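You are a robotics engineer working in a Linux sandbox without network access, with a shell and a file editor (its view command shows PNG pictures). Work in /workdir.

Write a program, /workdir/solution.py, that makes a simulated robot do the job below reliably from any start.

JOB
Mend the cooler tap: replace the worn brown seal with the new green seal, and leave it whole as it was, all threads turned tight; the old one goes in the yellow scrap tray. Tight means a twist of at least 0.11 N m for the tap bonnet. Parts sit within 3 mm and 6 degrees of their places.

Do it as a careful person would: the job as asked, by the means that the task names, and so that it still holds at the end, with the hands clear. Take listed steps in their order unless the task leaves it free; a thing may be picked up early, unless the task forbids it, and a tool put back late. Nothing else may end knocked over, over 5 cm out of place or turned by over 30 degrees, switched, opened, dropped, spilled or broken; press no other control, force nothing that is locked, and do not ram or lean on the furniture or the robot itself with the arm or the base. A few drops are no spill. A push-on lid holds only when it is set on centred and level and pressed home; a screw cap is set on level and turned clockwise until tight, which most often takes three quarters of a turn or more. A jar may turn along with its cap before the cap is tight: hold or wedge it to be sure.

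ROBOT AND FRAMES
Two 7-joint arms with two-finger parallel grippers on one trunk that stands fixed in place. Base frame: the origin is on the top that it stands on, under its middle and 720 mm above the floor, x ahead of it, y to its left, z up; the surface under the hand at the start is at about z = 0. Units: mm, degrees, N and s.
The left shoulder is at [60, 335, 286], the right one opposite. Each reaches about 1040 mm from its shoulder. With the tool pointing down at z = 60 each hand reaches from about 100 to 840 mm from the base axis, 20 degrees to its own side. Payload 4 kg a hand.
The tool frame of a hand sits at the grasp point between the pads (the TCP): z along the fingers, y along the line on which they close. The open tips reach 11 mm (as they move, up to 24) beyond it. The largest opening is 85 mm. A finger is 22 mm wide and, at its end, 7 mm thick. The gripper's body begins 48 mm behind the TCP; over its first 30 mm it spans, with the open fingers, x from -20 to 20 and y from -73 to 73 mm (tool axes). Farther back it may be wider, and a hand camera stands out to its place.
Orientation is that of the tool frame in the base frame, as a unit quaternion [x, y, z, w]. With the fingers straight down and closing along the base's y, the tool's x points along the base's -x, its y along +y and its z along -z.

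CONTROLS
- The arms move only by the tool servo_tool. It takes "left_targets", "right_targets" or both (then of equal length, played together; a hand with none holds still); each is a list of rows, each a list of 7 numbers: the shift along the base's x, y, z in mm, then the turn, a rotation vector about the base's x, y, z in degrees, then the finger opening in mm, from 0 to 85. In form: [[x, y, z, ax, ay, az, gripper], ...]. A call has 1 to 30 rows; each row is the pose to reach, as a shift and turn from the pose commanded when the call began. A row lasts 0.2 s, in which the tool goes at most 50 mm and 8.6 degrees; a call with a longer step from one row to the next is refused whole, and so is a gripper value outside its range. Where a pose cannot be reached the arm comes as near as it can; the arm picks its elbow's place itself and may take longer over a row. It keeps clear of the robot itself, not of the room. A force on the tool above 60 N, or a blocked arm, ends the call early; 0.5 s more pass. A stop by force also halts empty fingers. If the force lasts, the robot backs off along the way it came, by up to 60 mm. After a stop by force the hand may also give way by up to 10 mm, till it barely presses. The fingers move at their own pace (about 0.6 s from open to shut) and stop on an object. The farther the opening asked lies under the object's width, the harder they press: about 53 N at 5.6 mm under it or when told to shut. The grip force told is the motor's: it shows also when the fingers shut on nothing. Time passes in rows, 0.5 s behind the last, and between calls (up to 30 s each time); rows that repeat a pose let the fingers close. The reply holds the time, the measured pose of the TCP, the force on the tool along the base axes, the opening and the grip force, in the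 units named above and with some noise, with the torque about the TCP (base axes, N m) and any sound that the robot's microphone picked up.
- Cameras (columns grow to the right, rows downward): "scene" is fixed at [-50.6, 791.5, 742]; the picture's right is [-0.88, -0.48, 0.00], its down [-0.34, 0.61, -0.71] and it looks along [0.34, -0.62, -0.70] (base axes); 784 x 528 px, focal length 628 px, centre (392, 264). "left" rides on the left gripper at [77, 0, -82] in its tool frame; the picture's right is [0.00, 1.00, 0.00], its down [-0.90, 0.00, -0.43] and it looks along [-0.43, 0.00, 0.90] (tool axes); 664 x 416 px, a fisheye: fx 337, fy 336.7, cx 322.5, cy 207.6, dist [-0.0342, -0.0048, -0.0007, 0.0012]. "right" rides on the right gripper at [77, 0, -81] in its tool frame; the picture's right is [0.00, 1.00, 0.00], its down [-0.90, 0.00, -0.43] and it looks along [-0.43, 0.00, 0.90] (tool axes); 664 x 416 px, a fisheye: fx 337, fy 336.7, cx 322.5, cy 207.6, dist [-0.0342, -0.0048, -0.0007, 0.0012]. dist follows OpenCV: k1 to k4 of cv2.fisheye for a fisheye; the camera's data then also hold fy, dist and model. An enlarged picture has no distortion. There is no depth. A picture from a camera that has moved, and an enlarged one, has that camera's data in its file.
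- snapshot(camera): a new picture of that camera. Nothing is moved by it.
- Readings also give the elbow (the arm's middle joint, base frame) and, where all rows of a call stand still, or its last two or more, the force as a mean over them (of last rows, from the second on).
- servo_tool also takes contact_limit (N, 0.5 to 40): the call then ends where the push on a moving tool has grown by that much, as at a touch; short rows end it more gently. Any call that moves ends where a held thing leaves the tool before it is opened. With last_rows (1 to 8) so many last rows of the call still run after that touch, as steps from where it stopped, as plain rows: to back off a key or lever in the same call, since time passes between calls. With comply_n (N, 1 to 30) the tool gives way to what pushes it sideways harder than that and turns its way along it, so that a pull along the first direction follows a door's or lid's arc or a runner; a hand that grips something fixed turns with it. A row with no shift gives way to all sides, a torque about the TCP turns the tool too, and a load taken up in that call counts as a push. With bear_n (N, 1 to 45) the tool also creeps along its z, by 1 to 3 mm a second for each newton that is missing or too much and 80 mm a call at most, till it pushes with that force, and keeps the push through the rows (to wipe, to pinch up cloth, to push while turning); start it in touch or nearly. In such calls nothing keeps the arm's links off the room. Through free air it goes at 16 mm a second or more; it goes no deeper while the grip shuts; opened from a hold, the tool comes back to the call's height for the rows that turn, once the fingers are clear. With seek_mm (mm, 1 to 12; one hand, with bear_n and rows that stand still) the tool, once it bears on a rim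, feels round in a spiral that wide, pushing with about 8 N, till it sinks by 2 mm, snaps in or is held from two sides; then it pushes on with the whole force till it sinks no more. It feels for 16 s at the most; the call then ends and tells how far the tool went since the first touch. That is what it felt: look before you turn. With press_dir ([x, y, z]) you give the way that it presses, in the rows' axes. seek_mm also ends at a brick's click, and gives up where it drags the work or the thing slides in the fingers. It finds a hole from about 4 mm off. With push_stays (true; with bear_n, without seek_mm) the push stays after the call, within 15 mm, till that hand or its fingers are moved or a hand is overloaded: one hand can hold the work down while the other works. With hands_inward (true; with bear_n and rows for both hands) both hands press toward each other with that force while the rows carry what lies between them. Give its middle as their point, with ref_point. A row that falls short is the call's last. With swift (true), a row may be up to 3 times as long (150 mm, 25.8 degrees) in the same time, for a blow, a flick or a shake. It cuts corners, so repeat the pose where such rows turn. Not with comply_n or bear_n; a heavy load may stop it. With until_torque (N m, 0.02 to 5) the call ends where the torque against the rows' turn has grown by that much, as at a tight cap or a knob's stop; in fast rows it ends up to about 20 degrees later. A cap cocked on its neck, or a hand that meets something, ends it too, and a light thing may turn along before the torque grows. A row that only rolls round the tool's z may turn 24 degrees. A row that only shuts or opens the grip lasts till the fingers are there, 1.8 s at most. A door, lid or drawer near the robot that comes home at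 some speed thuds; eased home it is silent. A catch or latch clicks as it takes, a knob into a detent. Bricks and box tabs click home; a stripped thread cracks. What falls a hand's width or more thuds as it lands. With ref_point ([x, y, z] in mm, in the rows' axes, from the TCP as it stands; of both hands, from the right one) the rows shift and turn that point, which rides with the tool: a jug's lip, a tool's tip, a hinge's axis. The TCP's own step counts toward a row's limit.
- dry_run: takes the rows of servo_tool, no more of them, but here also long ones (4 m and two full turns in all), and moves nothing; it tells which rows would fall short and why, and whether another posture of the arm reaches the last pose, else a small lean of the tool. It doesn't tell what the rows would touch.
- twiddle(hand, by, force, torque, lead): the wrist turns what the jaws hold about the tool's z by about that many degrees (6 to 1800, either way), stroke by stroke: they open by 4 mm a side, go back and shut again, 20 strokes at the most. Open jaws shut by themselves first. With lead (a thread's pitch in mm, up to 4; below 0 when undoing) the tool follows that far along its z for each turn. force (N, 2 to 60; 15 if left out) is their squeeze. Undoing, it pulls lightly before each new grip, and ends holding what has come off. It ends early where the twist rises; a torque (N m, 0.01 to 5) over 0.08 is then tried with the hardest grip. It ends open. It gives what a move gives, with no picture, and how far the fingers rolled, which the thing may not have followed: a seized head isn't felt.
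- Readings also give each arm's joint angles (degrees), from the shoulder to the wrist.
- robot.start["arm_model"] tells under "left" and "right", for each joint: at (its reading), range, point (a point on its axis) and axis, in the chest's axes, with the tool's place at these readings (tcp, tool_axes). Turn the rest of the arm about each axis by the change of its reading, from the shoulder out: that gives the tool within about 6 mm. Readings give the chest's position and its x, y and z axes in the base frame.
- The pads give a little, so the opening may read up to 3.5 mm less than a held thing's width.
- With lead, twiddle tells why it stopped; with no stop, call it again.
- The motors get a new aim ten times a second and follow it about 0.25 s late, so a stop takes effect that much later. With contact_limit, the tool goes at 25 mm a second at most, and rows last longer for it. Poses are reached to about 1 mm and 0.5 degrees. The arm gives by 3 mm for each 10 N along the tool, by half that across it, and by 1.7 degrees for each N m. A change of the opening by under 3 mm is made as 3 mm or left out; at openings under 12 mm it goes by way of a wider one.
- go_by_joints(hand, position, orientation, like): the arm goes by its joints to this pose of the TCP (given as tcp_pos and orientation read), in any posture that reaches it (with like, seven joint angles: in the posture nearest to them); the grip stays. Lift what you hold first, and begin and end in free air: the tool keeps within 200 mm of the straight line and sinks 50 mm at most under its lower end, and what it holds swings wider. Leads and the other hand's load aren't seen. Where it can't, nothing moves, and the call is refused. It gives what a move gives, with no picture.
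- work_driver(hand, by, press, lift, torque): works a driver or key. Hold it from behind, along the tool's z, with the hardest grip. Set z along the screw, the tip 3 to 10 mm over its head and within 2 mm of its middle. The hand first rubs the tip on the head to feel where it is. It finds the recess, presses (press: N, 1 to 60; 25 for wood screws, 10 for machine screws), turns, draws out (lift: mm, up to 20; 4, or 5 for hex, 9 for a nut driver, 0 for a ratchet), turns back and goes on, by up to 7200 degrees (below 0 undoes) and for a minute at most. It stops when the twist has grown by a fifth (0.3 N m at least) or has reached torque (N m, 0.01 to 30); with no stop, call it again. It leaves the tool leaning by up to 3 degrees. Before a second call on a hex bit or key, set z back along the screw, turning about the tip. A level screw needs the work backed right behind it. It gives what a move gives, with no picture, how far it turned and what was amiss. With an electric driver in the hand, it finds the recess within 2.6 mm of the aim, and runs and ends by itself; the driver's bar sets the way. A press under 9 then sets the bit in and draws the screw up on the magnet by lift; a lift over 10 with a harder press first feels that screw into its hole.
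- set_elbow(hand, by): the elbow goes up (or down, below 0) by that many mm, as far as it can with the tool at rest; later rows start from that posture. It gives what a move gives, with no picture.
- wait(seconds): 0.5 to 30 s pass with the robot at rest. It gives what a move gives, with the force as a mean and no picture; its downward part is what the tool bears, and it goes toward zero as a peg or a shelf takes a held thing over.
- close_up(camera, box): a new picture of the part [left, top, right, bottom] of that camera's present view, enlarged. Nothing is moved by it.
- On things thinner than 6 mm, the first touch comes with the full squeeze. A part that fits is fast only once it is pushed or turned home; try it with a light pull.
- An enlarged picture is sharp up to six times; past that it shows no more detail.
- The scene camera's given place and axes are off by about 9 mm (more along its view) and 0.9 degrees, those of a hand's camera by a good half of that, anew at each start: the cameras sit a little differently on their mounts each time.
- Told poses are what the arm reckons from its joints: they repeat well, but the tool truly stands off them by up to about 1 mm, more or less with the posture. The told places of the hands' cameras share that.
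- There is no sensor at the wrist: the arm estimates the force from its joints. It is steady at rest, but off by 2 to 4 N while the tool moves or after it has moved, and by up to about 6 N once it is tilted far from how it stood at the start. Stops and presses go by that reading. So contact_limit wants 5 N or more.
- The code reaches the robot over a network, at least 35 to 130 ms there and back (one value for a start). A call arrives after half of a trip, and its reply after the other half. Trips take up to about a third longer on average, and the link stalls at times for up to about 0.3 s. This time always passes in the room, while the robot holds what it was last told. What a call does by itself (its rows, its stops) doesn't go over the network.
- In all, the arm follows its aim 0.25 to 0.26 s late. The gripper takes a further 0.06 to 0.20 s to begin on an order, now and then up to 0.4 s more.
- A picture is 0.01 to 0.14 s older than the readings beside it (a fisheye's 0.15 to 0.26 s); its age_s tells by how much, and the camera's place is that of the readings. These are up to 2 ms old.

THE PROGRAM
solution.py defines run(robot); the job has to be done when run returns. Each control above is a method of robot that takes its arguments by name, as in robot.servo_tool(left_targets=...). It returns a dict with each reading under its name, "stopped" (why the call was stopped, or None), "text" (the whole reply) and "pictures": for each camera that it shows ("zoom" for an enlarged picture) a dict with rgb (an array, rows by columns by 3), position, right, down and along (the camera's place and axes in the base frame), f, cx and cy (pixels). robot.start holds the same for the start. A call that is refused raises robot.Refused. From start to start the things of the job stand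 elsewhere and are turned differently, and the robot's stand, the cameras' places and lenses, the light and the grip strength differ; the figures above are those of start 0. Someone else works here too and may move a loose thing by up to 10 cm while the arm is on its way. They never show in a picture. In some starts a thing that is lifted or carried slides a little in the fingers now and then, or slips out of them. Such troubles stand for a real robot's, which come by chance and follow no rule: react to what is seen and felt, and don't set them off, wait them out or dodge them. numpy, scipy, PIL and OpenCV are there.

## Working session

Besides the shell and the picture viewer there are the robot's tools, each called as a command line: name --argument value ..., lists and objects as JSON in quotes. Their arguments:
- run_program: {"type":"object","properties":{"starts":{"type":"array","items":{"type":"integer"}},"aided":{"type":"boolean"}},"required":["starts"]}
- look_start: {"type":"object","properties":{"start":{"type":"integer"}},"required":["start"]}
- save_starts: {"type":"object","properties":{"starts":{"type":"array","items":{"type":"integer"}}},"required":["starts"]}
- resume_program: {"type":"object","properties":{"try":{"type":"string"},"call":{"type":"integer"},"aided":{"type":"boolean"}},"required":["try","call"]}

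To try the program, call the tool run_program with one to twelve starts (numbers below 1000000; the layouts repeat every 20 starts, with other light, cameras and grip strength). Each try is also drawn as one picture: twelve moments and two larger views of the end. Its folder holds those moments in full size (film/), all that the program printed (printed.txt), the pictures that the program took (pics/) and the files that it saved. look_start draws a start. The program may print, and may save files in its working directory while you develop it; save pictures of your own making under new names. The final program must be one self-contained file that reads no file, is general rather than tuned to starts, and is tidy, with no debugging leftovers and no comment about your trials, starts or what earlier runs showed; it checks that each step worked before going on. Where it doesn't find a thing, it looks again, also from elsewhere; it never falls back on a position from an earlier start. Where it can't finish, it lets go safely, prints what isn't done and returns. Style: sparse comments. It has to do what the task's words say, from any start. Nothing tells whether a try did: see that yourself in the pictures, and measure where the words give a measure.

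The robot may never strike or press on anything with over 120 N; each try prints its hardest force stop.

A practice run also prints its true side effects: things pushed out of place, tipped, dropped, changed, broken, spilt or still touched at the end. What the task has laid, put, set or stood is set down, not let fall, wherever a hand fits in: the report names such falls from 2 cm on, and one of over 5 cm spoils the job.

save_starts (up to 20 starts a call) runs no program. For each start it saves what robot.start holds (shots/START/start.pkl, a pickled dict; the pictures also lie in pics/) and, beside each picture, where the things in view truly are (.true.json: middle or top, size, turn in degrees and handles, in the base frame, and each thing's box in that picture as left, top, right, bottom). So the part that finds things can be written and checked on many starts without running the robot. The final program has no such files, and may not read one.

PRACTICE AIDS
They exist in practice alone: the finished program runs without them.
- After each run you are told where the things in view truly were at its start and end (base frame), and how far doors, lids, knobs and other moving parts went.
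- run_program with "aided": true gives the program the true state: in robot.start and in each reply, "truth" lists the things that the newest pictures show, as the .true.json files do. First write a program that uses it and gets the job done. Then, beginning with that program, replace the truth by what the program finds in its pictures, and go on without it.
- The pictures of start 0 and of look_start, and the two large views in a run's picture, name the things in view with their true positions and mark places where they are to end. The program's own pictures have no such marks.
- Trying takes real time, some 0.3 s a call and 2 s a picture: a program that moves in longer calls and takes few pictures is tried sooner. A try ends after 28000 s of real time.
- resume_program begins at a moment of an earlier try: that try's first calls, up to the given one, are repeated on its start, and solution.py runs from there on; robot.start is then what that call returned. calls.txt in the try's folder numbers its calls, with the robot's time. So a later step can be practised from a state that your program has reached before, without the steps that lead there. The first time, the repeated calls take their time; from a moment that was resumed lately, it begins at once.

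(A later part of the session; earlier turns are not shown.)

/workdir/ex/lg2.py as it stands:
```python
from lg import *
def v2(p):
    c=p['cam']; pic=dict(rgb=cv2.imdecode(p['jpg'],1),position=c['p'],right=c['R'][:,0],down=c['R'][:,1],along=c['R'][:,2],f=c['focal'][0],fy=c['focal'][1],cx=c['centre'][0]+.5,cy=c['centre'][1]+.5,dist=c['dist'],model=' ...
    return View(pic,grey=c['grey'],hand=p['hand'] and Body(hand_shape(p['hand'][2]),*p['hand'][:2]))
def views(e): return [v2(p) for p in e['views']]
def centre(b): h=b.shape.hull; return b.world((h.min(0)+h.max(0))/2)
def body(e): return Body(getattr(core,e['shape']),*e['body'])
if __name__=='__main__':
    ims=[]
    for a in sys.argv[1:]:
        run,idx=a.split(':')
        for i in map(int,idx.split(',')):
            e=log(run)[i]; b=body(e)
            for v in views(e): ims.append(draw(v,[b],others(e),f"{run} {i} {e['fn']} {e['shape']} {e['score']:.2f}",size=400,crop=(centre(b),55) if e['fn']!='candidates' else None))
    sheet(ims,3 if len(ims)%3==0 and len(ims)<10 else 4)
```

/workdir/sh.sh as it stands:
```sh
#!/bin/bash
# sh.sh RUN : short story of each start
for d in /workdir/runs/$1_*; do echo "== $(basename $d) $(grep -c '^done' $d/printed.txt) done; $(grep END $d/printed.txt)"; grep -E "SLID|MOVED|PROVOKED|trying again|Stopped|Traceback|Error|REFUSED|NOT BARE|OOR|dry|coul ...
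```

View /workdir/m0.png

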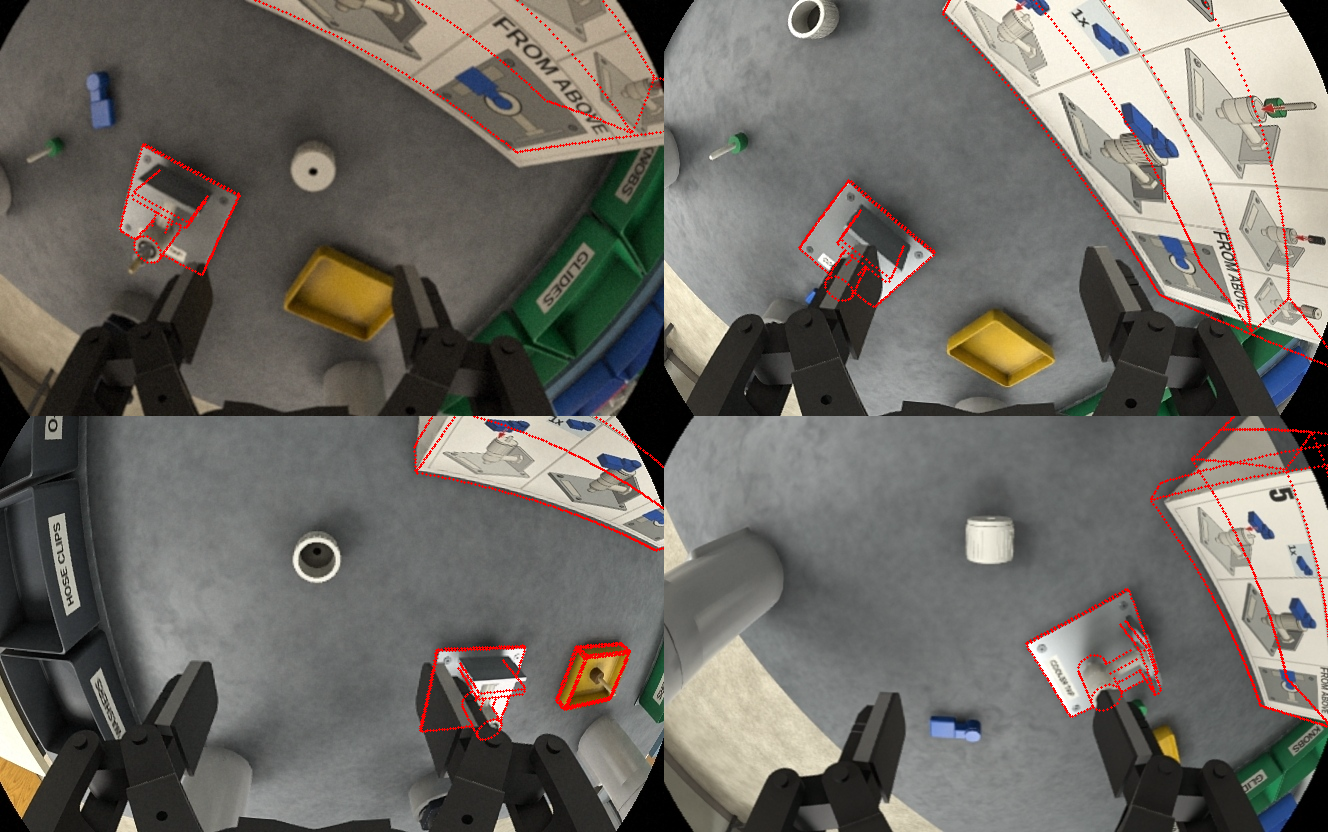

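run_program --starts '[40,42,46,49,50,51,52,53,54,55,56,57]' --aided true

```text
start 40: the program ran to its end; ended at 597 s after 393 calls; force stops 0; side effects: ct worn was dropped, not set down; picture: runs/029_start40/film.png
truly, at the start (base frame, mm): new green seal middle [195.0, 512.0, 31.0], turned -97.0 degrees; tap bonnet middle [238.0, 300.0, 69.0], turned -90.0 degrees; blue tap paddle middle [217.0, 300.0, 97.0], turned -90.0 degrees; yellow scrap tray inside top [258.0, 80.0, 4.0], turned -90.0 degrees; cooler tap leaflet middle [434.0, 402.0, 133.0], turned -84.0 degrees; yellow scrap tray middle [258.0, 80.0, 13.0], turned -90.0 degrees; thing middle [429.0, -221.0, 43.0], turned 180.0 degrees; thing middle [605.0, -219.0, 44.0], turned 180.0 degrees; thing middle [428.0, 821.0, 42.0], turned 180.0 degrees
truly, at the end (base frame, mm): new green seal middle [240.0, 308.0, 86.0], turned 157.0 degrees; tap spring middle [341.0, -58.0, 12.0], turned -104.0 degrees; tap bonnet middle [140.0, 161.0, 17.0], turned 25.0 degrees; blue tap paddle middle [403.0, 32.0, 10.0], turned -120.0 degrees; worn brown seal middle [258.0, 79.0, 35.0], turned -111.0 degrees; yellow scrap tray inside top [258.0, 80.0, 4.0], turned -90.0 degrees; yellow scrap tray middle [258.0, 80.0, 13.0], turned -90.0 degrees; thing middle [429.0, -221.0, 43.0], turned 180.0 degrees

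start 42: the program ran to its end; ended at 555 s after 331 calls; force stops 0; side effects: none; picture: runs/029_start42/film.png
truly, at the start (base frame, mm): new green seal middle [444.0, -33.0, 31.0], turned -104.0 degrees; tap bonnet middle [350.0, -62.0, 69.0], turned 0.0 degrees; blue tap paddle middle [350.0, -83.0, 97.0], turned 0.0 degrees; yellow scrap tray inside top [570.0, -42.0, 4.0], turned 0.0 degrees; cooler tap leaflet middle [401.0, 229.0, 133.0], turned 16.0 degrees; yellow scrap tray middle [570.0, -42.0, 13.0], turned 0.0 degrees; thing middle [871.0, 129.0, 43.0], turned -90.0 degrees
truly, at the end (base frame, mm): new green seal middle [444.0, -33.0, 31.0], turned -104.0 degrees; tap spring middle [454.0, -189.0, 7.0], turned -152.0 degrees; tap bonnet middle [481.0, -181.0, 17.0], turned 77.0 degrees; blue tap paddle middle [350.0, -218.0, 10.0], turned -30.0 degrees; worn brown seal middle [350.0, -62.0, 71.0], turned 0.0 degrees; yellow scrap tray inside top [570.0, -42.0, 4.0], turned 0.0 degrees

start 46: the program ran to its end; ended at 1384 s after 858 calls; force stops 0; side effects: none; picture: runs/029_start46/film.png
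truly, at the start (base frame, mm): new green seal middle [406.0, 329.0, 31.0], turned 110.0 degrees; tap bonnet middle [288.0, 300.0, 69.0], turned -90.0 degrees; blue tap paddle middle [267.0, 300.0, 97.0], turned -90.0 degrees; yellow scrap tray inside top [308.0, 80.0, 4.0], turned -90.0 degrees; yellow scrap tray middle [308.0, 80.0, 13.0], turned -90.0 degrees; cooler tap leaflet middle [567.0, 337.0, 133.0], turned -93.0 degrees; thing middle [479.0, -221.0, 43.0], turned 180.0 degrees
truly, at the end (base frame, mm): new green seal middle [288.0, 300.0, 71.0], turned -44.0 degrees; tap bonnet middle [288.0, 300.0, 69.0], turned -44.0 degrees; blue tap paddle middle [267.0, 300.0, 97.0], turned -91.0 degrees; worn brown seal middle [308.0, 112.0, 35.0], turned -107.0 degrees; yellow scrap tray inside top [309.0, 115.0, 4.0], turned -91.0 degrees; yellow scrap tray middle [309.0, 115.0, 13.0], turned -91.0 degrees

start 49: the program ran to its end; ended at 1281 s after 792 calls; force stops 0; side effects: none; picture: runs/029_start49/film.png
truly, at the start (base frame, mm): new green seal middle [196.0, 195.0, 31.0], turned -30.0 degrees; tap bonnet middle [188.0, 0.0, 69.0], turned -90.0 degrees; blue tap paddle middle [167.0, 0.0, 97.0], turned -90.0 degrees; yellow scrap tray inside top [208.0, -220.0, 4.0], turned -90.0 degrees; cooler tap leaflet middle [526.0, -112.0, 133.0], turned -93.0 degrees; thing middle [378.0, 521.0, 42.0], turned 180.0 degrees; yellow scrap tray middle [208.0, -220.0, 13.0], turned -90.0 degrees; thing middle [556.0, 522.0, 43.0], turned 180.0 degrees
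truly, at the end (base frame, mm): tap bonnet middle [188.0, 0.0, 69.0], turned 133.0 degrees; blue tap paddle middle [167.0, 0.0, 97.0], turned -91.0 degrees; worn brown seal middle [209.0, -220.0, 35.0], turned -90.0 degrees; yellow scrap tray inside top [208.0, -220.0, 4.0], turned -90.0 degrees

start 50: the program ran to its end; ended at 517 s after 336 calls; force stops 0; side effects: ct worn was dropped, not set down; picture: runs/029_start50/film.png
truly, at the start (base frame, mm): new green seal middle [225.0, 11.0, 31.0], turned 110.0 degrees; tap bonnet middle [288.0, -200.0, 69.0], turned -90.0 degrees; blue tap paddle middle [267.0, -200.0, 97.0], turned -90.0 degrees; yellow scrap tray inside top [183.0, -132.0, 4.0], turned 67.0 degrees; cooler tap leaflet middle [509.0, -128.0, 133.0], turned -72.0 degrees; thing middle [479.0, -721.0, 43.0], turned 180.0 degrees; thing middle [655.0, -719.0, 44.0], turned -180.0 degrees; thing middle [478.0, 321.0, 42.0], turned 180.0 degrees
truly, at the end (base frame, mm): new green seal middle [284.0, -182.0, 79.0], turned 10.0 degrees; tap spring middle [320.0, -40.0, 12.0], turned -74.0 degrees; tap bonnet middle [280.0, -340.0, 17.0], turned -6.0 degrees; blue tap paddle middle [264.0, 118.0, 10.0], turned -66.0 degrees; worn brown seal middle [183.0, -132.0, 35.0], turned -112.0 degrees; yellow scrap tray inside top [183.0, -132.0, 4.0], turned 67.0 degrees; cooler tap leaflet middle [509.0, -128.0, 133.0], turned -72.0 degrees

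start 51: the program ran to its end; ended at 691 s after 453 calls; force stops 0; side effects: ct worn was dropped, not set down; picture: runs/029_start51/film.png
truly, at the start (base frame, mm): new green seal middle [165.0, -83.0, 31.0], turned 141.0 degrees; tap bonnet middle [350.0, -62.0, 69.0], turned 0.0 degrees; blue tap paddle middle [350.0, -83.0, 97.0], turned 0.0 degrees; yellow scrap tray inside top [570.0, -42.0, 4.0], turned 0.0 degrees; cooler tap leaflet middle [337.0, 202.0, 133.0], turned 2.0 degrees; yellow scrap tray middle [570.0, -42.0, 13.0], turned 0.0 degrees
truly, at the end (base frame, mm): new green seal middle [349.0, -62.0, 71.0], turned -158.0 degrees; tap bonnet middle [350.0, -62.0, 69.0], turned 105.0 degrees; blue tap paddle middle [350.0, -83.0, 97.0], turned 0.0 degrees; worn brown seal middle [571.0, -41.0, 35.0], turned -9.0 degrees; yellow scrap tray inside top [570.0, -42.0, 4.0], turned 0.0 degrees

start 52: the program ran to its end; ended at 1839 s after 1020 calls; force stops 0; side effects: none; picture: runs/029_start52/film.png
truly, at the start (base frame, mm): new green seal middle [358.0, -167.0, 31.0], turned -79.0 degrees; tap bonnet middle [350.0, -62.0, 69.0], turned 0.0 degrees; blue tap paddle middle [350.0, -83.0, 97.0], turned 0.0 degrees; yellow scrap tray inside top [570.0, -42.0, 4.0], turned 0.0 degrees; cooler tap leaflet middle [450.0, 174.0, 133.0], turned 11.0 degrees; yellow scrap tray middle [570.0, -42.0, 13.0], turned 0.0 degrees
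truly, at the end (base frame, mm): new green seal middle [350.0, -63.0, 71.0], turned -36.0 degrees; tap spring middle [275.0, -101.0, 7.0], turned 40.0 degrees; tap bonnet middle [359.0, -280.0, 17.0], turned 62.0 degrees; blue tap paddle middle [476.0, -160.0, 10.0], turned -171.0 degrees; worn brown seal middle [570.0, -41.0, 35.0], turned -13.0 degrees; yellow scrap tray inside top [570.0, -42.0, 4.0], turned 0.0 degrees

start 53: the program ran to its end; ended at 692 s after 399 calls; force stops 0; side effects: none; picture: runs/029_start53/film.png
truly, at the start (base frame, mm): new green seal middle [234.0, -54.0, 31.0], turned 153.0 degrees; tap bonnet middle [350.0, -62.0, 69.0], turned 0.0 degrees; blue tap paddle middle [350.0, -83.0, 97.0], turned 0.0 degrees; yellow scrap tray inside top [570.0, -42.0, 4.0], turned 0.0 degrees; cooler tap leaflet middle [467.0, 236.0, 133.0], turned -18.0 degrees; yellow scrap tray middle [570.0, -42.0, 13.0], turned 0.0 degrees; thing middle [871.0, 129.0, 43.0], turned -90.0 degrees
truly, at the end (base frame, mm): new green seal middle [350.0, -62.0, 71.0], turned 139.0 degrees; tap spring middle [454.0, -370.0, 7.0], turned 27.0 degrees; tap bonnet middle [221.0, 61.0, 17.0], turned 122.0 degrees; blue tap paddle middle [350.0, -237.0, 10.0], turned -29.0 degrees; worn brown seal middle [571.0, -42.0, 35.0], turned -12.0 degrees; yellow scrap tray inside top [570.0, -42.0, 4.0], turned 0.0 degrees

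start 54: the program ran to its end; ended at 448 s after 304 calls; force stops 0; side effects: none; picture: runs/029_start54/film.png
truly, at the start (base frame, mm): new green seal middle [119.0, 276.0, 31.0], turned -124.0 degrees; tap bonnet middle [238.0, 300.0, 69.0], turned -90.0 degrees; blue tap paddle middle [217.0, 300.0, 97.0], turned -90.0 degrees; yellow scrap tray inside top [258.0, 80.0, 4.0], turned -90.0 degrees; cooler tap leaflet middle [498.0, 284.0, 133.0], turned -108.0 degrees; yellow scrap tray middle [258.0, 80.0, 13.0], turned -90.0 degrees; thing middle [429.0, -221.0, 43.0], turned 180.0 degrees
truly, at the end (base frame, mm): new green seal middle [238.0, 300.0, 71.0], turned -170.0 degrees; tap spring middle [241.0, -60.0, 12.0], turned -99.0 degrees; tap bonnet middle [341.0, -59.0, 17.0], turned -34.0 degrees; blue tap paddle middle [120.0, 156.0, 10.0], turned -76.0 degrees; worn brown seal middle [259.0, 81.0, 35.0], turned -104.0 degrees; yellow scrap tray inside top [258.0, 80.0, 4.0], turned -90.0 degrees; yellow scrap tray middle [258.0, 80.0, 13.0], turned -90.0 degrees

start 55: the program ran to its end; ended at 873 s after 561 calls; force stops 0; side effects: none; picture: runs/029_start55/film.png
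truly, at the start (base frame, mm): new green seal middle [172.0, 206.0, 31.0], turned 148.0 degrees; tap bonnet middle [288.0, 300.0, 69.0], turned -90.0 degrees; blue tap paddle middle [267.0, 300.0, 97.0], turned -90.0 degrees; yellow scrap tray inside top [308.0, 80.0, 4.0], turned -90.0 degrees; cooler tap leaflet middle [534.0, 385.0, 133.0], turned -77.0 degrees; yellow scrap tray middle [308.0, 80.0, 13.0], turned -90.0 degrees; thing middle [478.0, 821.0, 42.0], turned 180.0 degrees; thing middle [479.0, -221.0, 43.0], turned 180.0 degrees
truly, at the end (base frame, mm): new green seal middle [288.0, 299.0, 71.0], turned 72.0 degrees; tap spring middle [288.0, 300.0, 70.0], turned -87.0 degrees; tap bonnet middle [288.0, 300.0, 69.0], turned 0.0 degrees; blue tap paddle middle [267.0, 300.0, 97.0], turned -90.0 degrees; worn brown seal middle [307.0, 80.0, 35.0], turned -105.0 degrees; yellow scrap tray inside top [308.0, 80.0, 4.0], turned -90.0 degrees; yellow scrap tray middle [308.0, 80.0, 13.0], turned -90.0 degrees

start 56: the program ran to its end; ended at 828 s after 516 calls; force stops 0; side effects: none; picture: runs/029_start56/film.png
truly, at the start (base frame, mm): new green seal middle [360.0, -188.0, 31.0], turned -52.0 degrees; tap bonnet middle [350.0, -62.0, 69.0], turned 0.0 degrees; blue tap paddle middle [350.0, -83.0, 97.0], turned 0.0 degrees; yellow scrap tray inside top [570.0, -42.0, 4.0], turned 0.0 degrees; cooler tap leaflet middle [473.0, 248.0, 133.0], turned -21.0 degrees; yellow scrap tray middle [570.0, -42.0, 13.0], turned 0.0 degrees
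truly, at the end (base frame, mm): new green seal middle [350.0, -62.0, 71.0], turned -150.0 degrees; tap bonnet middle [350.0, -62.0, 69.0], turned 88.0 degrees; blue tap paddle middle [350.0, -83.0, 97.0], turned 0.0 degrees; worn brown seal middle [570.0, -40.0, 35.0], turned -15.0 degrees; yellow scrap tray inside top [570.0, -42.0, 4.0], turned 0.0 degrees

start 57: the program ran to its end; ended at 722 s after 444 calls; force stops 0; side effects: none; picture: runs/029_start57/film.png
truly, at the start (base frame, mm): new green seal middle [203.0, 181.0, 31.0], turned 121.0 degrees; tap bonnet middle [188.0, 0.0, 69.0], turned -90.0 degrees; blue tap paddle middle [167.0, 0.0, 97.0], turned -90.0 degrees; yellow scrap tray inside top [208.0, -220.0, 4.0], turned -90.0 degrees; cooler tap leaflet middle [471.0, -114.0, 133.0], turned -110.0 degrees; thing middle [379.0, -521.0, 43.0], turned 180.0 degrees; thing middle [555.0, -519.0, 44.0], turned 180.0 degrees; yellow scrap tray middle [208.0, -220.0, 13.0], turned -90.0 degrees
truly, at the end (base frame, mm): new green seal middle [188.0, 0.0, 71.0], turned 122.0 degrees; tap bonnet middle [188.0, 0.0, 69.0], turned -16.0 degrees; blue tap paddle middle [167.0, 1.0, 97.0], turned -92.0 degrees; worn brown seal middle [209.0, -228.0, 14.0], turned 180.0 degrees; yellow scrap tray inside top [208.0, -221.0, 4.0], turned -90.0 degrees; cooler tap leaflet middle [471.0, -114.0, 133.0], turned -110.0 degrees
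```

```bash
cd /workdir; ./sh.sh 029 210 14
```

```text
== 029_start40 5 done; [  597 #393] END real 747 | blue tap paddle [403.0, 32.0, 10.0] tilt 0 yaw -120.0 tap bonnet [140.0, 161.0, 17.0] tilt 0 yaw 25.0 tap spring [341.0, -58.0, 12.0] tilt 0 yaw -104.0 worn brown seal [258.0, 79.0, 35.0] tilt 0 yaw -111.0 new green seal [240.0, 308.0, 86.0] tilt 20 yaw 157.0
[  234 #142] servo_tool {} right [258.3, 79.0, 190.3] F [1.3, 1.2, 0.9] Tz 0.12 w 28.8 [67 26  4 95 -2 59 -2] PROVOKED: the held thing left the tool thud 
a part slipped out of the fingers; trying again
[  377 #249] servo_tool {} left [157.4, 74.8, 149.2] F [-2.1, 0.5, 0.9] Tz 0.04 w 28.8 [ 34  27 -44 117  16  59 -28] PROVOKED: the held thing left the tool thud 
a part slipped out of the fingers; trying again
[  461 #308] servo_tool {} right [238.4, 298.2, 126.0] F [1.2, -0.9, 1.4] Tz 0.06 w 28.8 [ 70  57 -10  49   9  75  -3] PROVOKED: the held thing left the tool  
a part slipped out of the fingers; trying again
Stopped: the new seal is not to be found. Not done: put the new seal in, put the spring in, screw the bonnet tight, press the paddle on.
== 029_start42 3 done; [  555 #331] END real 882 | blue tap paddle [350.0, -218.0, 10.0] tilt 0 yaw -30.0 tap bonnet [481.0, -181.0, 17.0] tilt 0 yaw 77.0 tap spring [454.0, -189.0, 7.0] tilt 90 yaw -152.0 worn brown seal [350.0, -62.0, 71.0] tilt 0 yaw 0.0 new green seal [444.0, -33.0, 31.0] tilt 0 yaw -104.0
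[  203 #130] servo_tool {} right [200.5, -59.3, 84.0] F [0.2, -1.2, -1.3] Tz 0.06 w 38.0 [ 58  23  -6 130   5  28  -8] PROVOKED: the held thing left the tool thud 
a part slipped out of the fingers; trying again
[  206 #131] MOVED tap spring [374.0, -179.0, 10.0] [454.0, -189.0, 7.0] tilt 90 yaw -152.0
Stopped: the spring is not to be found. Not done: take the spring out, scrap the worn seal, put the new seal in, put the spring in, screw the bonnet tight, press the paddle on.
== 029_start46 9 done; [ 1384 #858] END real 1773 | blue tap paddle [267.0, 300.0, 97.0] tilt 0 yaw -91.0 tap bonnet [288.0, 300.0, 69.0] tilt 0 yaw -44.0 tap spring [288.0, 299.0, 70.0] tilt 0 yaw -81.0 worn brown seal [308.0, 112.0, 35.0] tilt 0 yaw -107.0 new green seal [288.0, 300.0, 71.0] tilt 0 yaw -44.0
[  331 #207] servo_tool {} right [316.9, 262.0, 150.1] F [0.0, 0.3, 1.2] Tz 0.13 w 28.7 [ 57  57 -28  48  24  79 -15] PROVOKED: the held thing left the tool  
a part slipped out of the fingers; trying again
[  426 #271] servo_tool {} right [562.5, -12.7, 149.6] F [0.4, 0.1, 1.2] Tz 0.14 w 39.7 [ 49  49  36  67 -28  72 -45] PROVOKED: the held thing left the tool thud 
a part slipped out of the fingers; trying again
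[  428 #272] MOVED new green seal [510.0, 11.0, 14.0] [499.0, -8.0, 10.0] tilt 90 yaw 60.0
[  486 #312] servo_tool {} right [488.0, 0.9, 149.9] F [1.5, -0.1, 0.4] Tz 0.27 w 39.7 [ 14  39 -39  92  34  50 -30] PROVOKED: the held thing left the tool thud 
a part slipped out of the fingers; trying again
[  489 #313] MOVED new green seal [348.0, 9.0, 26.0] [327.0, 4.0, 10.0] tilt 90 yaw 84.0
the fingers missed the new seal; trying again
the fingers missed the new seal; trying again
the fingers missed the new seal; trying again
the fingers missed the new seal; trying again
the fingers missed the new seal; trying again
[  931 #578] MOVED new green seal [333.0, 7.0, 10.0] [319.0, 17.0, 8.0] tilt 98 yaw 59.0
== 029_start49 9 done; [ 1281 #792] END real 1650 | blue tap paddle [167.0, 0.0, 97.0] tilt 0 yaw -91.0 tap bonnet [188.0, 0.0, 69.0] tilt 0 yaw 133.0 tap spring [188.0, 0.0, 70.0] tilt 0 yaw -99.0 worn brown seal [209.0, -220.0, 35.0] tilt 0 yaw -90.0 new green seal [188.0, 0.0, 71.0] tilt 0 yaw 29.0
[   88 #56] SLID blue tap paddle [-22.5  -0.3  16.6   0. ] [-21.9   1.4  16.3   3. ] at [300.3, 141.2, 150.2]
[   93 #60] SLID blue tap paddle [-21.9   1.4  16.3   3. ] [-22.4   1.2  16.    0. ] at [299.9, 141.4, 25.8]
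[  184 #104] servo_tool {} left [359.2, 241.8, 150.0] F [0.0, 0.3, 1.6] Tz 0.01 w 62.4 [ 56  18  49 125 -19  44 -70] PROVOKED: the held thing left the tool thud 
a part slipped out of the fingers; trying again
[  468 #298] servo_tool {} left [347.4, -6.8, 150.2] F [1.9, 1.1, -0.5] Tz -0.07 w 62.4 [ 14  29 -27 111 -18  37  88] PROVOKED: the held thing left the tool thud 
a part slipped out of the fingers; trying again
[  471 #299] MOVED tap bonnet [347.0, 61.0, 20.0] [346.0, 88.0, 20.0] tilt 90 yaw -83.0
[  835 #497] servo_tool {} left [188.7, -1.3, 150.2] F [0.2, 0.7, -0.1] Tz -0.17 w 42.8 [ 85  19  22 118 -10  45 -58] PROVOKED: the held thing left the tool thud 
a part slipped out of the fingers; trying again
the paddle points the wrong way; trying again
[ 1191 #727] SLID blue tap paddle [-21.9  -1.   16.6   0. ] [-22.2  -2.3  13.8   0. ] at [189.2, -0.2, 110.8]
the paddle points the wrong way; trying again
== 029_start50 5 done; [  517 #336] END real 701 | blue tap paddle [264.0, 118.0, 10.0] tilt 0 yaw -66.0 tap bonnet [280.0, -340.0, 17.0] tilt 0 yaw -6.0 tap spring [320.0, -40.0, 12.0] tilt 0 yaw -74.0 worn brown seal [183.0, -132.0, 35.0] tilt 0 yaw -112.0 new green seal [284.0, -182.0, 79.0] tilt 63 yaw 10.0
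[   87 #53] servo_tool {} left [280.1, 120.6, 45.3] F [0.7, -0.6, 0.4] Tz 0.02 w 42.9 [ 45  29   3 132  -4  19 -54] PROVOKED: the held thing left the tool  
a part slipped out of the fingers; trying again
[  265 #162] servo_tool {} left [182.9, -132.5, 150.5] F [0.9, 0.3, 0.8] Tz -0.03 w 28.9 [ 64  33 -16  93  11  55  -9] PROVOKED: the held thing left the tool thud 
a part slipped out of the fingers; trying again
[  368 #239] servo_tool {} left [287.8, -200.3, 149.9] F [0.1, -1.2, -0.4] Tz 0.16 w 28.9 [69 44  6 71 -4 66 -4] PROVOKED: the held thing left the tool  
a part slipped out of the fingers; trying again
Stopped: the new seal is not to be found. Not done: put the new seal in, put the spring in, screw the bonnet tight, press the paddle on.
== 029_start51 9 done; [  691 #453] END real 915 | blue tap paddle [350.0, -83.0, 97.0] tilt 0 yaw 0.0 tap bonnet [350.0, -62.0, 69.0] tilt 0 yaw 105.0 tap spring [350.0, -62.0, 70.0] tilt 0 yaw -1.0 worn brown seal [571.0, -41.0, 35.0] tilt 0 yaw -9.0 new green seal [349.0, -62.0, 71.0] tilt 0 yaw -158.0
[  170 #99] servo_tool {} right [479.8, -181.4, 149.3] F [-0.4, -1.4, 0.9] Tz -0.12 w 60.7 [ 10  30 -14 100   8  52  94] PROVOKED: the held thing left the tool thud 
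a part slipped out of the fingers; trying again
[  252 #160] servo_tool {} right [568.3, -46.9, 190.1] F [-1.3, -0.6, 0.3] Tz 0.0 w 28.7 [34 42 10 66 -7 72  6] PROVOKED: the held thing left the tool thud 
a part slipped out of the fingers; trying again
[  313 #211] servo_tool {} right [570.0, -41.8, 75.5] F [-0.9, -1.1, -0.6] Tz -0.12 w 28.7 [27 50 -4 73  4 58 58] PROVOKED: the held thing left the tool  
a part slipped out of the fingers; trying again
== 029_start52 6 done; [ 1839 #1020] END real 2513 | blue tap paddle [476.0, -160.0, 10.0] tilt 0 yaw -171.0 tap bonnet [359.0, -280.0, 17.0] tilt 0 yaw 62.0 tap spring [275.0, -101.0, 7.0] tilt 90 yaw 40.0 worn brown seal [570.0, -41.0, 35.0] tilt 0 yaw -13.0 new green seal [350.0, -63.0, 71.0] tilt 0 yaw -36.0
[   78 #49] servo_tool {} right [428.4, -131.5, 150.6] F [0.3, 0.6, -0.3] Tz -0.04 w 42.8 [ 19  26 -13 105   8  49  36] PROVOKED: the held thing left the tool thud 
a part slipped out of the fingers; trying again
[  276 #171] servo_tool {} right [199.1, -60.9, 149.9] F [0.0, 0.3, 1.2] Tz 0.09 w 38.0 [ 53  14 -12 126   5  41  -8] PROVOKED: the held thing left the tool thud 
a part slipped out of the fingers; trying again
[  418 #258] servo_tool {} right [350.7, -61.5, 150.0] F [0.2, -1.7, 1.2] Tz 0.07 w 28.9 [ 51  23  12 110  -6  48   9] PROVOKED: the held thing left the tool  
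a part slipped out of the fingers; trying again
the spring is not as it was; trying again
[  556 #351] dry row 2, 3, 4 (row 2: joint 4 at its end (1 is at the shoulder); short by 3.0 mm and 21.0 degrees; another posture of the arm reaches the last pose)
[  561 #353] servo_tool {} right [614.6, 82.4, 137.6] F [-0.4, 0.4, 1.2] Tz 0.04 w 40.1 [ 34  76  20   2 -26 107 -50]   OOR
the right arm fell short; trying again
[  620 #386] dry row 3 (row 3: joint 4 at its end (1 is at the shoulder); short by 5.0 mm and 40.0 degrees; another posture of the arm reaches the last pose)
[  620 #387] dry row 5, 6 (row 5: joint 4 at its end (1 is at the shoulder); short by 7.0 mm and 43.0 degrees; another posture of the arm reaches the last pose)
[  620 #388] dry row 4, 5, 6 (row 4: joint 4 at its end (1 is at the shoulder); short by 2.0 mm and 4.0 degrees; another posture of the arm reaches the last pose)
the spring lies where no hand can take it; trying again
== 029_start53 6 done; [  692 #399] END real 1024 | blue tap paddle [350.0, -237.0, 10.0] tilt 0 yaw -29.0 tap bonnet [221.0, 61.0, 17.0] tilt 0 yaw 122.0 tap spring [454.0, -370.0, 7.0] tilt 90 yaw 27.0 worn brown seal [571.0, -42.0, 35.0] tilt 0 yaw -12.0 new green seal [350.0, -62.0, 71.0] tilt 0 yaw 139.0
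[  213 #125] servo_tool {} right [426.1, -266.7, 150.1] F [-0.7, -0.5, -0.1] Tz 0.12 w 38.0 [ 32  22  30 115 -14  47  12] PROVOKED: the held thing left the tool thud 
a part slipped out of the fingers; trying again
the spring lies where no hand can take it; trying again
Stopped: the spring is not to be found. Not done: put the spring in, screw the bonnet tight, press the paddle on.
== 029_start54 5 done; [  448 #304] END real 591 | blue tap paddle [120.0, 156.0, 10.0] tilt 0 yaw -76.0 tap bonnet [341.0, -59.0, 17.0] tilt 0 yaw -34.0 tap spring [241.0, -60.0, 12.0] tilt 0 yaw -99.0 worn brown seal [259.0, 81.0, 35.0] tilt 0 yaw -104.0 new green seal [238.0, 300.0, 71.0] tilt 0 yaw -170.0
[  330 #221] servo_tool {} right [237.7, 299.0, 150.1] F [1.2, 0.0, -0.4] Tz 0.2 w 28.9 [73 55 -2 47  2 78  0] PROVOKED: the held thing left the tool  
a part slipped out of the fingers; trying again
[  378 #252] MOVED cooler tap leaflet [498.0, 284.0, 133.0] [658.0, 282.0, 135.0] tilt 2 yaw -90.0
Stopped: the new seal is not to be found. Not done: put the new seal in, put the spring in, screw the bonnet tight, press the paddle on.
== 029_start55 9 done; [  873 #561] END real 1157 | blue tap paddle [267.0, 300.0, 97.0] tilt 0 yaw -90.0 tap bonnet [288.0, 300.0, 69.0] tilt 0 yaw 0.0 tap spring [288.0, 300.0, 70.0] tilt 0 yaw -87.0 worn brown seal [307.0, 80.0, 35.0] tilt 0 yaw -105.0 new green seal [288.0, 299.0, 71.0] tilt 0 yaw 72.0
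[   77 #50] servo_tool {} right [140.4, 100.9, 149.6] F [1.3, 1.7, 0.9] Tz 0.04 w 42.8 [ 84  28   7 102  -4  51 -60] PROVOKED: the held thing left the tool  
a part slipped out of the fingers; trying again
[  296 #190] servo_tool {} right [288.3, 299.3, 150.4] F [1.6, 0.0, 0.2] Tz -0.02 w 28.8 [ 74  59  13  39 -11  83   9] PROVOKED: the held thing left the tool  
a part slipped out of the fingers; trying again
[  310 #208] dry row 2 (row 2: joint 4 at its end (1 is at the shoulder); short by 3.0 mm and 16.0 degrees; another posture of the arm reaches the last pose)
[  310 #209] dry row 4 (row 4: joint 4 at its end (1 is at the shoulder); short by 2.0 mm and 20.0 degrees; another posture of the arm reaches the last pose)
[  310 #210] dry row 4, 5 (row 4: joint 4 at its end (1 is at the shoulder); short by 2.0 mm and 8.0 degrees; another posture of the arm reaches the last pose)
[  310 #211] dry row 2, 3 (row 2: joint 4 at its end (1 is at the shoulder); short by 4.0 mm and 18.0 degrees; another posture of the arm reaches the last pose)
[  310 #212] dry row 2, 3, 4, 5 (row 2: joint 4 at its end (1 is at the shoulder); short by 7.0 mm and 34.0 degrees; another posture of the arm reaches the last pose)
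[  310 #213] dry row 4, 5 (row 4: joint 4 at its end (1 is at the shoulder); short by 1.0 mm and 20.0 degrees; another posture of the arm reaches the last pose)
[  310 #214] dry row 2 (row 2: joint 4 at its end (1 is at the shoulder); short by 3.0 mm and 16.0 degrees; another posture of the arm reaches the last pose)
[  310 #215] dry row 4 (row 4: joint 4 at its end (1 is at the shoulder); short by 2.0 mm and 20.0 degrees; another posture of the arm reaches the last pose)
[  319 #222] dry row 1, 2, 3 (row 1: joint 4 at its end (1 is at the shoulder); short by 3.0 mm and 20.0 degrees; another posture of the arm reaches the last pose)
[  319 #223] dry row 3, 4, 5 (row 3: joint 4 at its end (1 is at the shoulder); short by 1.0 mm and 22.0 degrees; another posture of the arm reaches the last pose)
== 029_start56 9 done; [  828 #516] END real 1080 | blue tap paddle [350.0, -83.0, 97.0] tilt 0 yaw 0.0 tap bonnet [350.0, -62.0, 69.0] tilt 0 yaw 88.0 tap spring [350.0, -62.0, 70.0] tilt 0 yaw 24.0 worn brown seal [570.0, -40.0, 35.0] tilt 0 yaw -15.0 new green seal [350.0, -62.0, 71.0] tilt 0 yaw -150.0
[  182 #100] servo_tool {} right [199.9, -60.1, 149.3] F [0.2, 0.2, 1.3] Tz 0.12 w 60.4 [ 54  14 -10 125   3  41  85] PROVOKED: the held thing left the tool thud 
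a part slipped out of the fingers; trying again
[  311 #192] servo_tool {} right [349.2, -62.8, 149.3] F [0.4, 0.4, 0.7] Tz 0.06 w 28.8 [ 52  23  12 110  -6  47   9] PROVOKED: the held thing left the tool  
a part slipped out of the fingers; trying again
[  447 #285] servo_tool {} right [349.2, -61.8, 150.2] F [1.4, -1.3, 0.8] Tz 0.03 w 28.8 [ 35  24 -10 110   6  47  -3] PROVOKED: the held thing left the tool  
a part slipped out of the fingers; trying again
the paddle points the wrong way; trying again
== 029_start57 9 done; [  722 #444] END real 968 | blue tap paddle [167.0, 1.0, 97.0] tilt 0 yaw -92.0 tap bonnet [188.0, 0.0, 69.0] tilt 0 yaw -16.0 tap spring [188.0, 0.0, 70.0] tilt 1 yaw -82.0 worn brown seal [209.0, -228.0, 14.0] tilt 90 yaw 180.0 new green seal [188.0, 0.0, 71.0] tilt 0 yaw 122.0
[  170 #101] servo_tool {} right [253.9, 114.0, 155.7] F [0.1, -0.4, -0.4] Tz 0.1 w 60.8 [ 51  35 -25  91  16  58  88] PROVOKED: the held thing left the tool thud 
a part slipped out of the fingers; trying again
[  302 #188] servo_tool {} right [231.6, -112.9, 170.3] F [-0.1, 1.0, -0.9] Tz 0.03 w 28.9 [ 45   9 -10 127   5  46  62] PROVOKED: the held thing left the tool thud 
a part slipped out of the fingers; trying again
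```

```bash
cd /workdir && for s in 54 40 50; do echo == $s; grep -n "PROVOKED" runs/029_start$s/printed.txt | tail -1 | cut -d: -f1 | xargs -I{} tail -n +{} runs/029_start$s/printed.txt | grep -v "dry " | cut -c1-200 | head -22; done
```

```text
== 54
[  330 #221] servo_tool {} right [237.7, 299.0, 150.1] F [1.2, 0.0, -0.4] Tz 0.2 w 28.9 [73 55 -2 47  2 78  0] PROVOKED: the held thing left the tool  
a part slipped out of the fingers; trying again
[  334 #226] fit on_axis STEM 1 6 p [240.  298.2  34.5] yaw -179.4 tilt 0 score 0.23 err [-0.  -1.8 -8. ] -170.0 5 cpu 0.2 log 24
[  355 #246] fit inspect SEAL 3 240 p [223.9 290.2  56.8] yaw 6.5 tilt 173 score -0.0 err [-18.7 -12.4 -46.4] -170.0 5 cpu 13.5 log 25
[  373 #250] fit candidates SEAL 1 73 p [666.6 446.8  14.7] yaw -160.0 tilt 101 score 0.3 err [454.7 157.  -64.1] -170.0 5 cpu 0.5 log 26
[  378 #252] MOVED cooler tap leaflet [498.0, 284.0, 133.0] [658.0, 282.0, 135.0] tilt 2 yaw -90.0
Stopped: the new seal is not to be found. Not done: put the new seal in, put the spring in, screw the bonnet tight, press the paddle on.
[  448 #304] END real 591 | blue tap paddle [120.0, 156.0, 10.0] tilt 0 yaw -76.0 tap bonnet [341.0, -59.0, 17.0] tilt 0 yaw -34.0 tap spring [241.0, -60.0, 12.0] tilt 0 yaw -99.0 worn brown seal [259
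                                                                                                                                                                                                        
== 40
[  461 #308] servo_tool {} right [238.4, 298.2, 126.0] F [1.2, -0.9, 1.4] Tz 0.06 w 28.8 [ 70  57 -10  49   9  75  -3] PROVOKED: the held thing left the tool  
a part slipped out of the fingers; trying again
[  469 #316] fit on_axis STEM 1 6 p [237.2 298.8  30.5] yaw -179.4 tilt 0 score 0.15 err [ -2.8  -9.2 -25. ] 157.0 20 cpu 0.2 log 28
[  492 #337] fit inspect SEAL 3 240 p [238.6 301.9  71.9] yaw 8.3 tilt 165 score 0.42 err [ -9.2  -5.1 -43.5] 157.0 20 cpu 16.5 log 29
Stopped: the new seal is not to be found. Not done: put the new seal in, put the spring in, screw the bonnet tight, press the paddle on.
[  597 #393] END real 747 | blue tap paddle [403.0, 32.0, 10.0] tilt 0 yaw -120.0 tap bonnet [140.0, 161.0, 17.0] tilt 0 yaw 25.0 tap spring [341.0, -58.0, 12.0] tilt 0 yaw -104.0 worn brown seal [258
                                                                                                                                                                                                        
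== 50
[  368 #239] servo_tool {} left [287.8, -200.3, 149.9] F [0.1, -1.2, -0.4] Tz 0.16 w 28.9 [69 44  6 71 -4 66 -4] PROVOKED: the held thing left the tool  
a part slipped out of the fingers; trying again
[  376 #247] fit on_axis STEM 1 6 p [ 289.7 -198.6   66.9] yaw 179.4 tilt 0 score 0.14 err [  5.7 -16.6  18.4] 10.0 63 cpu 0.2 log 25
[  382 #255] fit find_tray TRAY 1 45 p [ 182.9 -131.7    0. ] yaw 68.1 tilt 0 score 0.66 err [-0.1  0.3 -0.5] 67.0 0 cpu 1.5 log 26
[  399 #270] fit inspect SEAL 3 240 p [ 288.1 -202.3   69.5] yaw 143.1 tilt 171 score 0.34 err [  5.7 -25.  -39.6] 10.0 63 cpu 20.2 log 27
[  439 #290] fit candidates SEAL 1 73 p [ 290.8 -245.3   14.5] yaw 110.0 tilt 90 score 0.15 err [ -3.6 -34.7 -64.5] 10.0 63 cpu 0.5 log 31
[  453 #305] fit inspect SEAL 3 73 p [ 256.9 -206.6   14.5] yaw -120.7 tilt 90 score 0.0 err [-42.6 -50.8 -64.5] 10.0 63 cpu 2.5 log 32
[  453 #305] fit inspect SEAL 3 240 p [ 288.1 -203.5   66.8] yaw 81.3 tilt 146 score 0.14 err [  1.4 -38.2 -37.6] 10.0 63 cpu 8.6 log 33
Stopped: the new seal is not to be found. Not done: put the new seal in, put the spring in, screw the bonnet tight, press the paddle on.
[  517 #336] END real 701 | blue tap paddle [264.0, 118.0, 10.0] tilt 0 yaw -66.0 tap bonnet [280.0, -340.0, 17.0] tilt 0 yaw -6.0 tap spring [320.0, -40.0, 12.0] tilt 0 yaw -74.0 worn brown seal [183
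                                                                                                                                                                                                        
```

```bash
cd /workdir && python3 ex/lg2.py 029_start54:24,25 029_start40:28,29 029_start50:25,27
```

```text
(no output)
```

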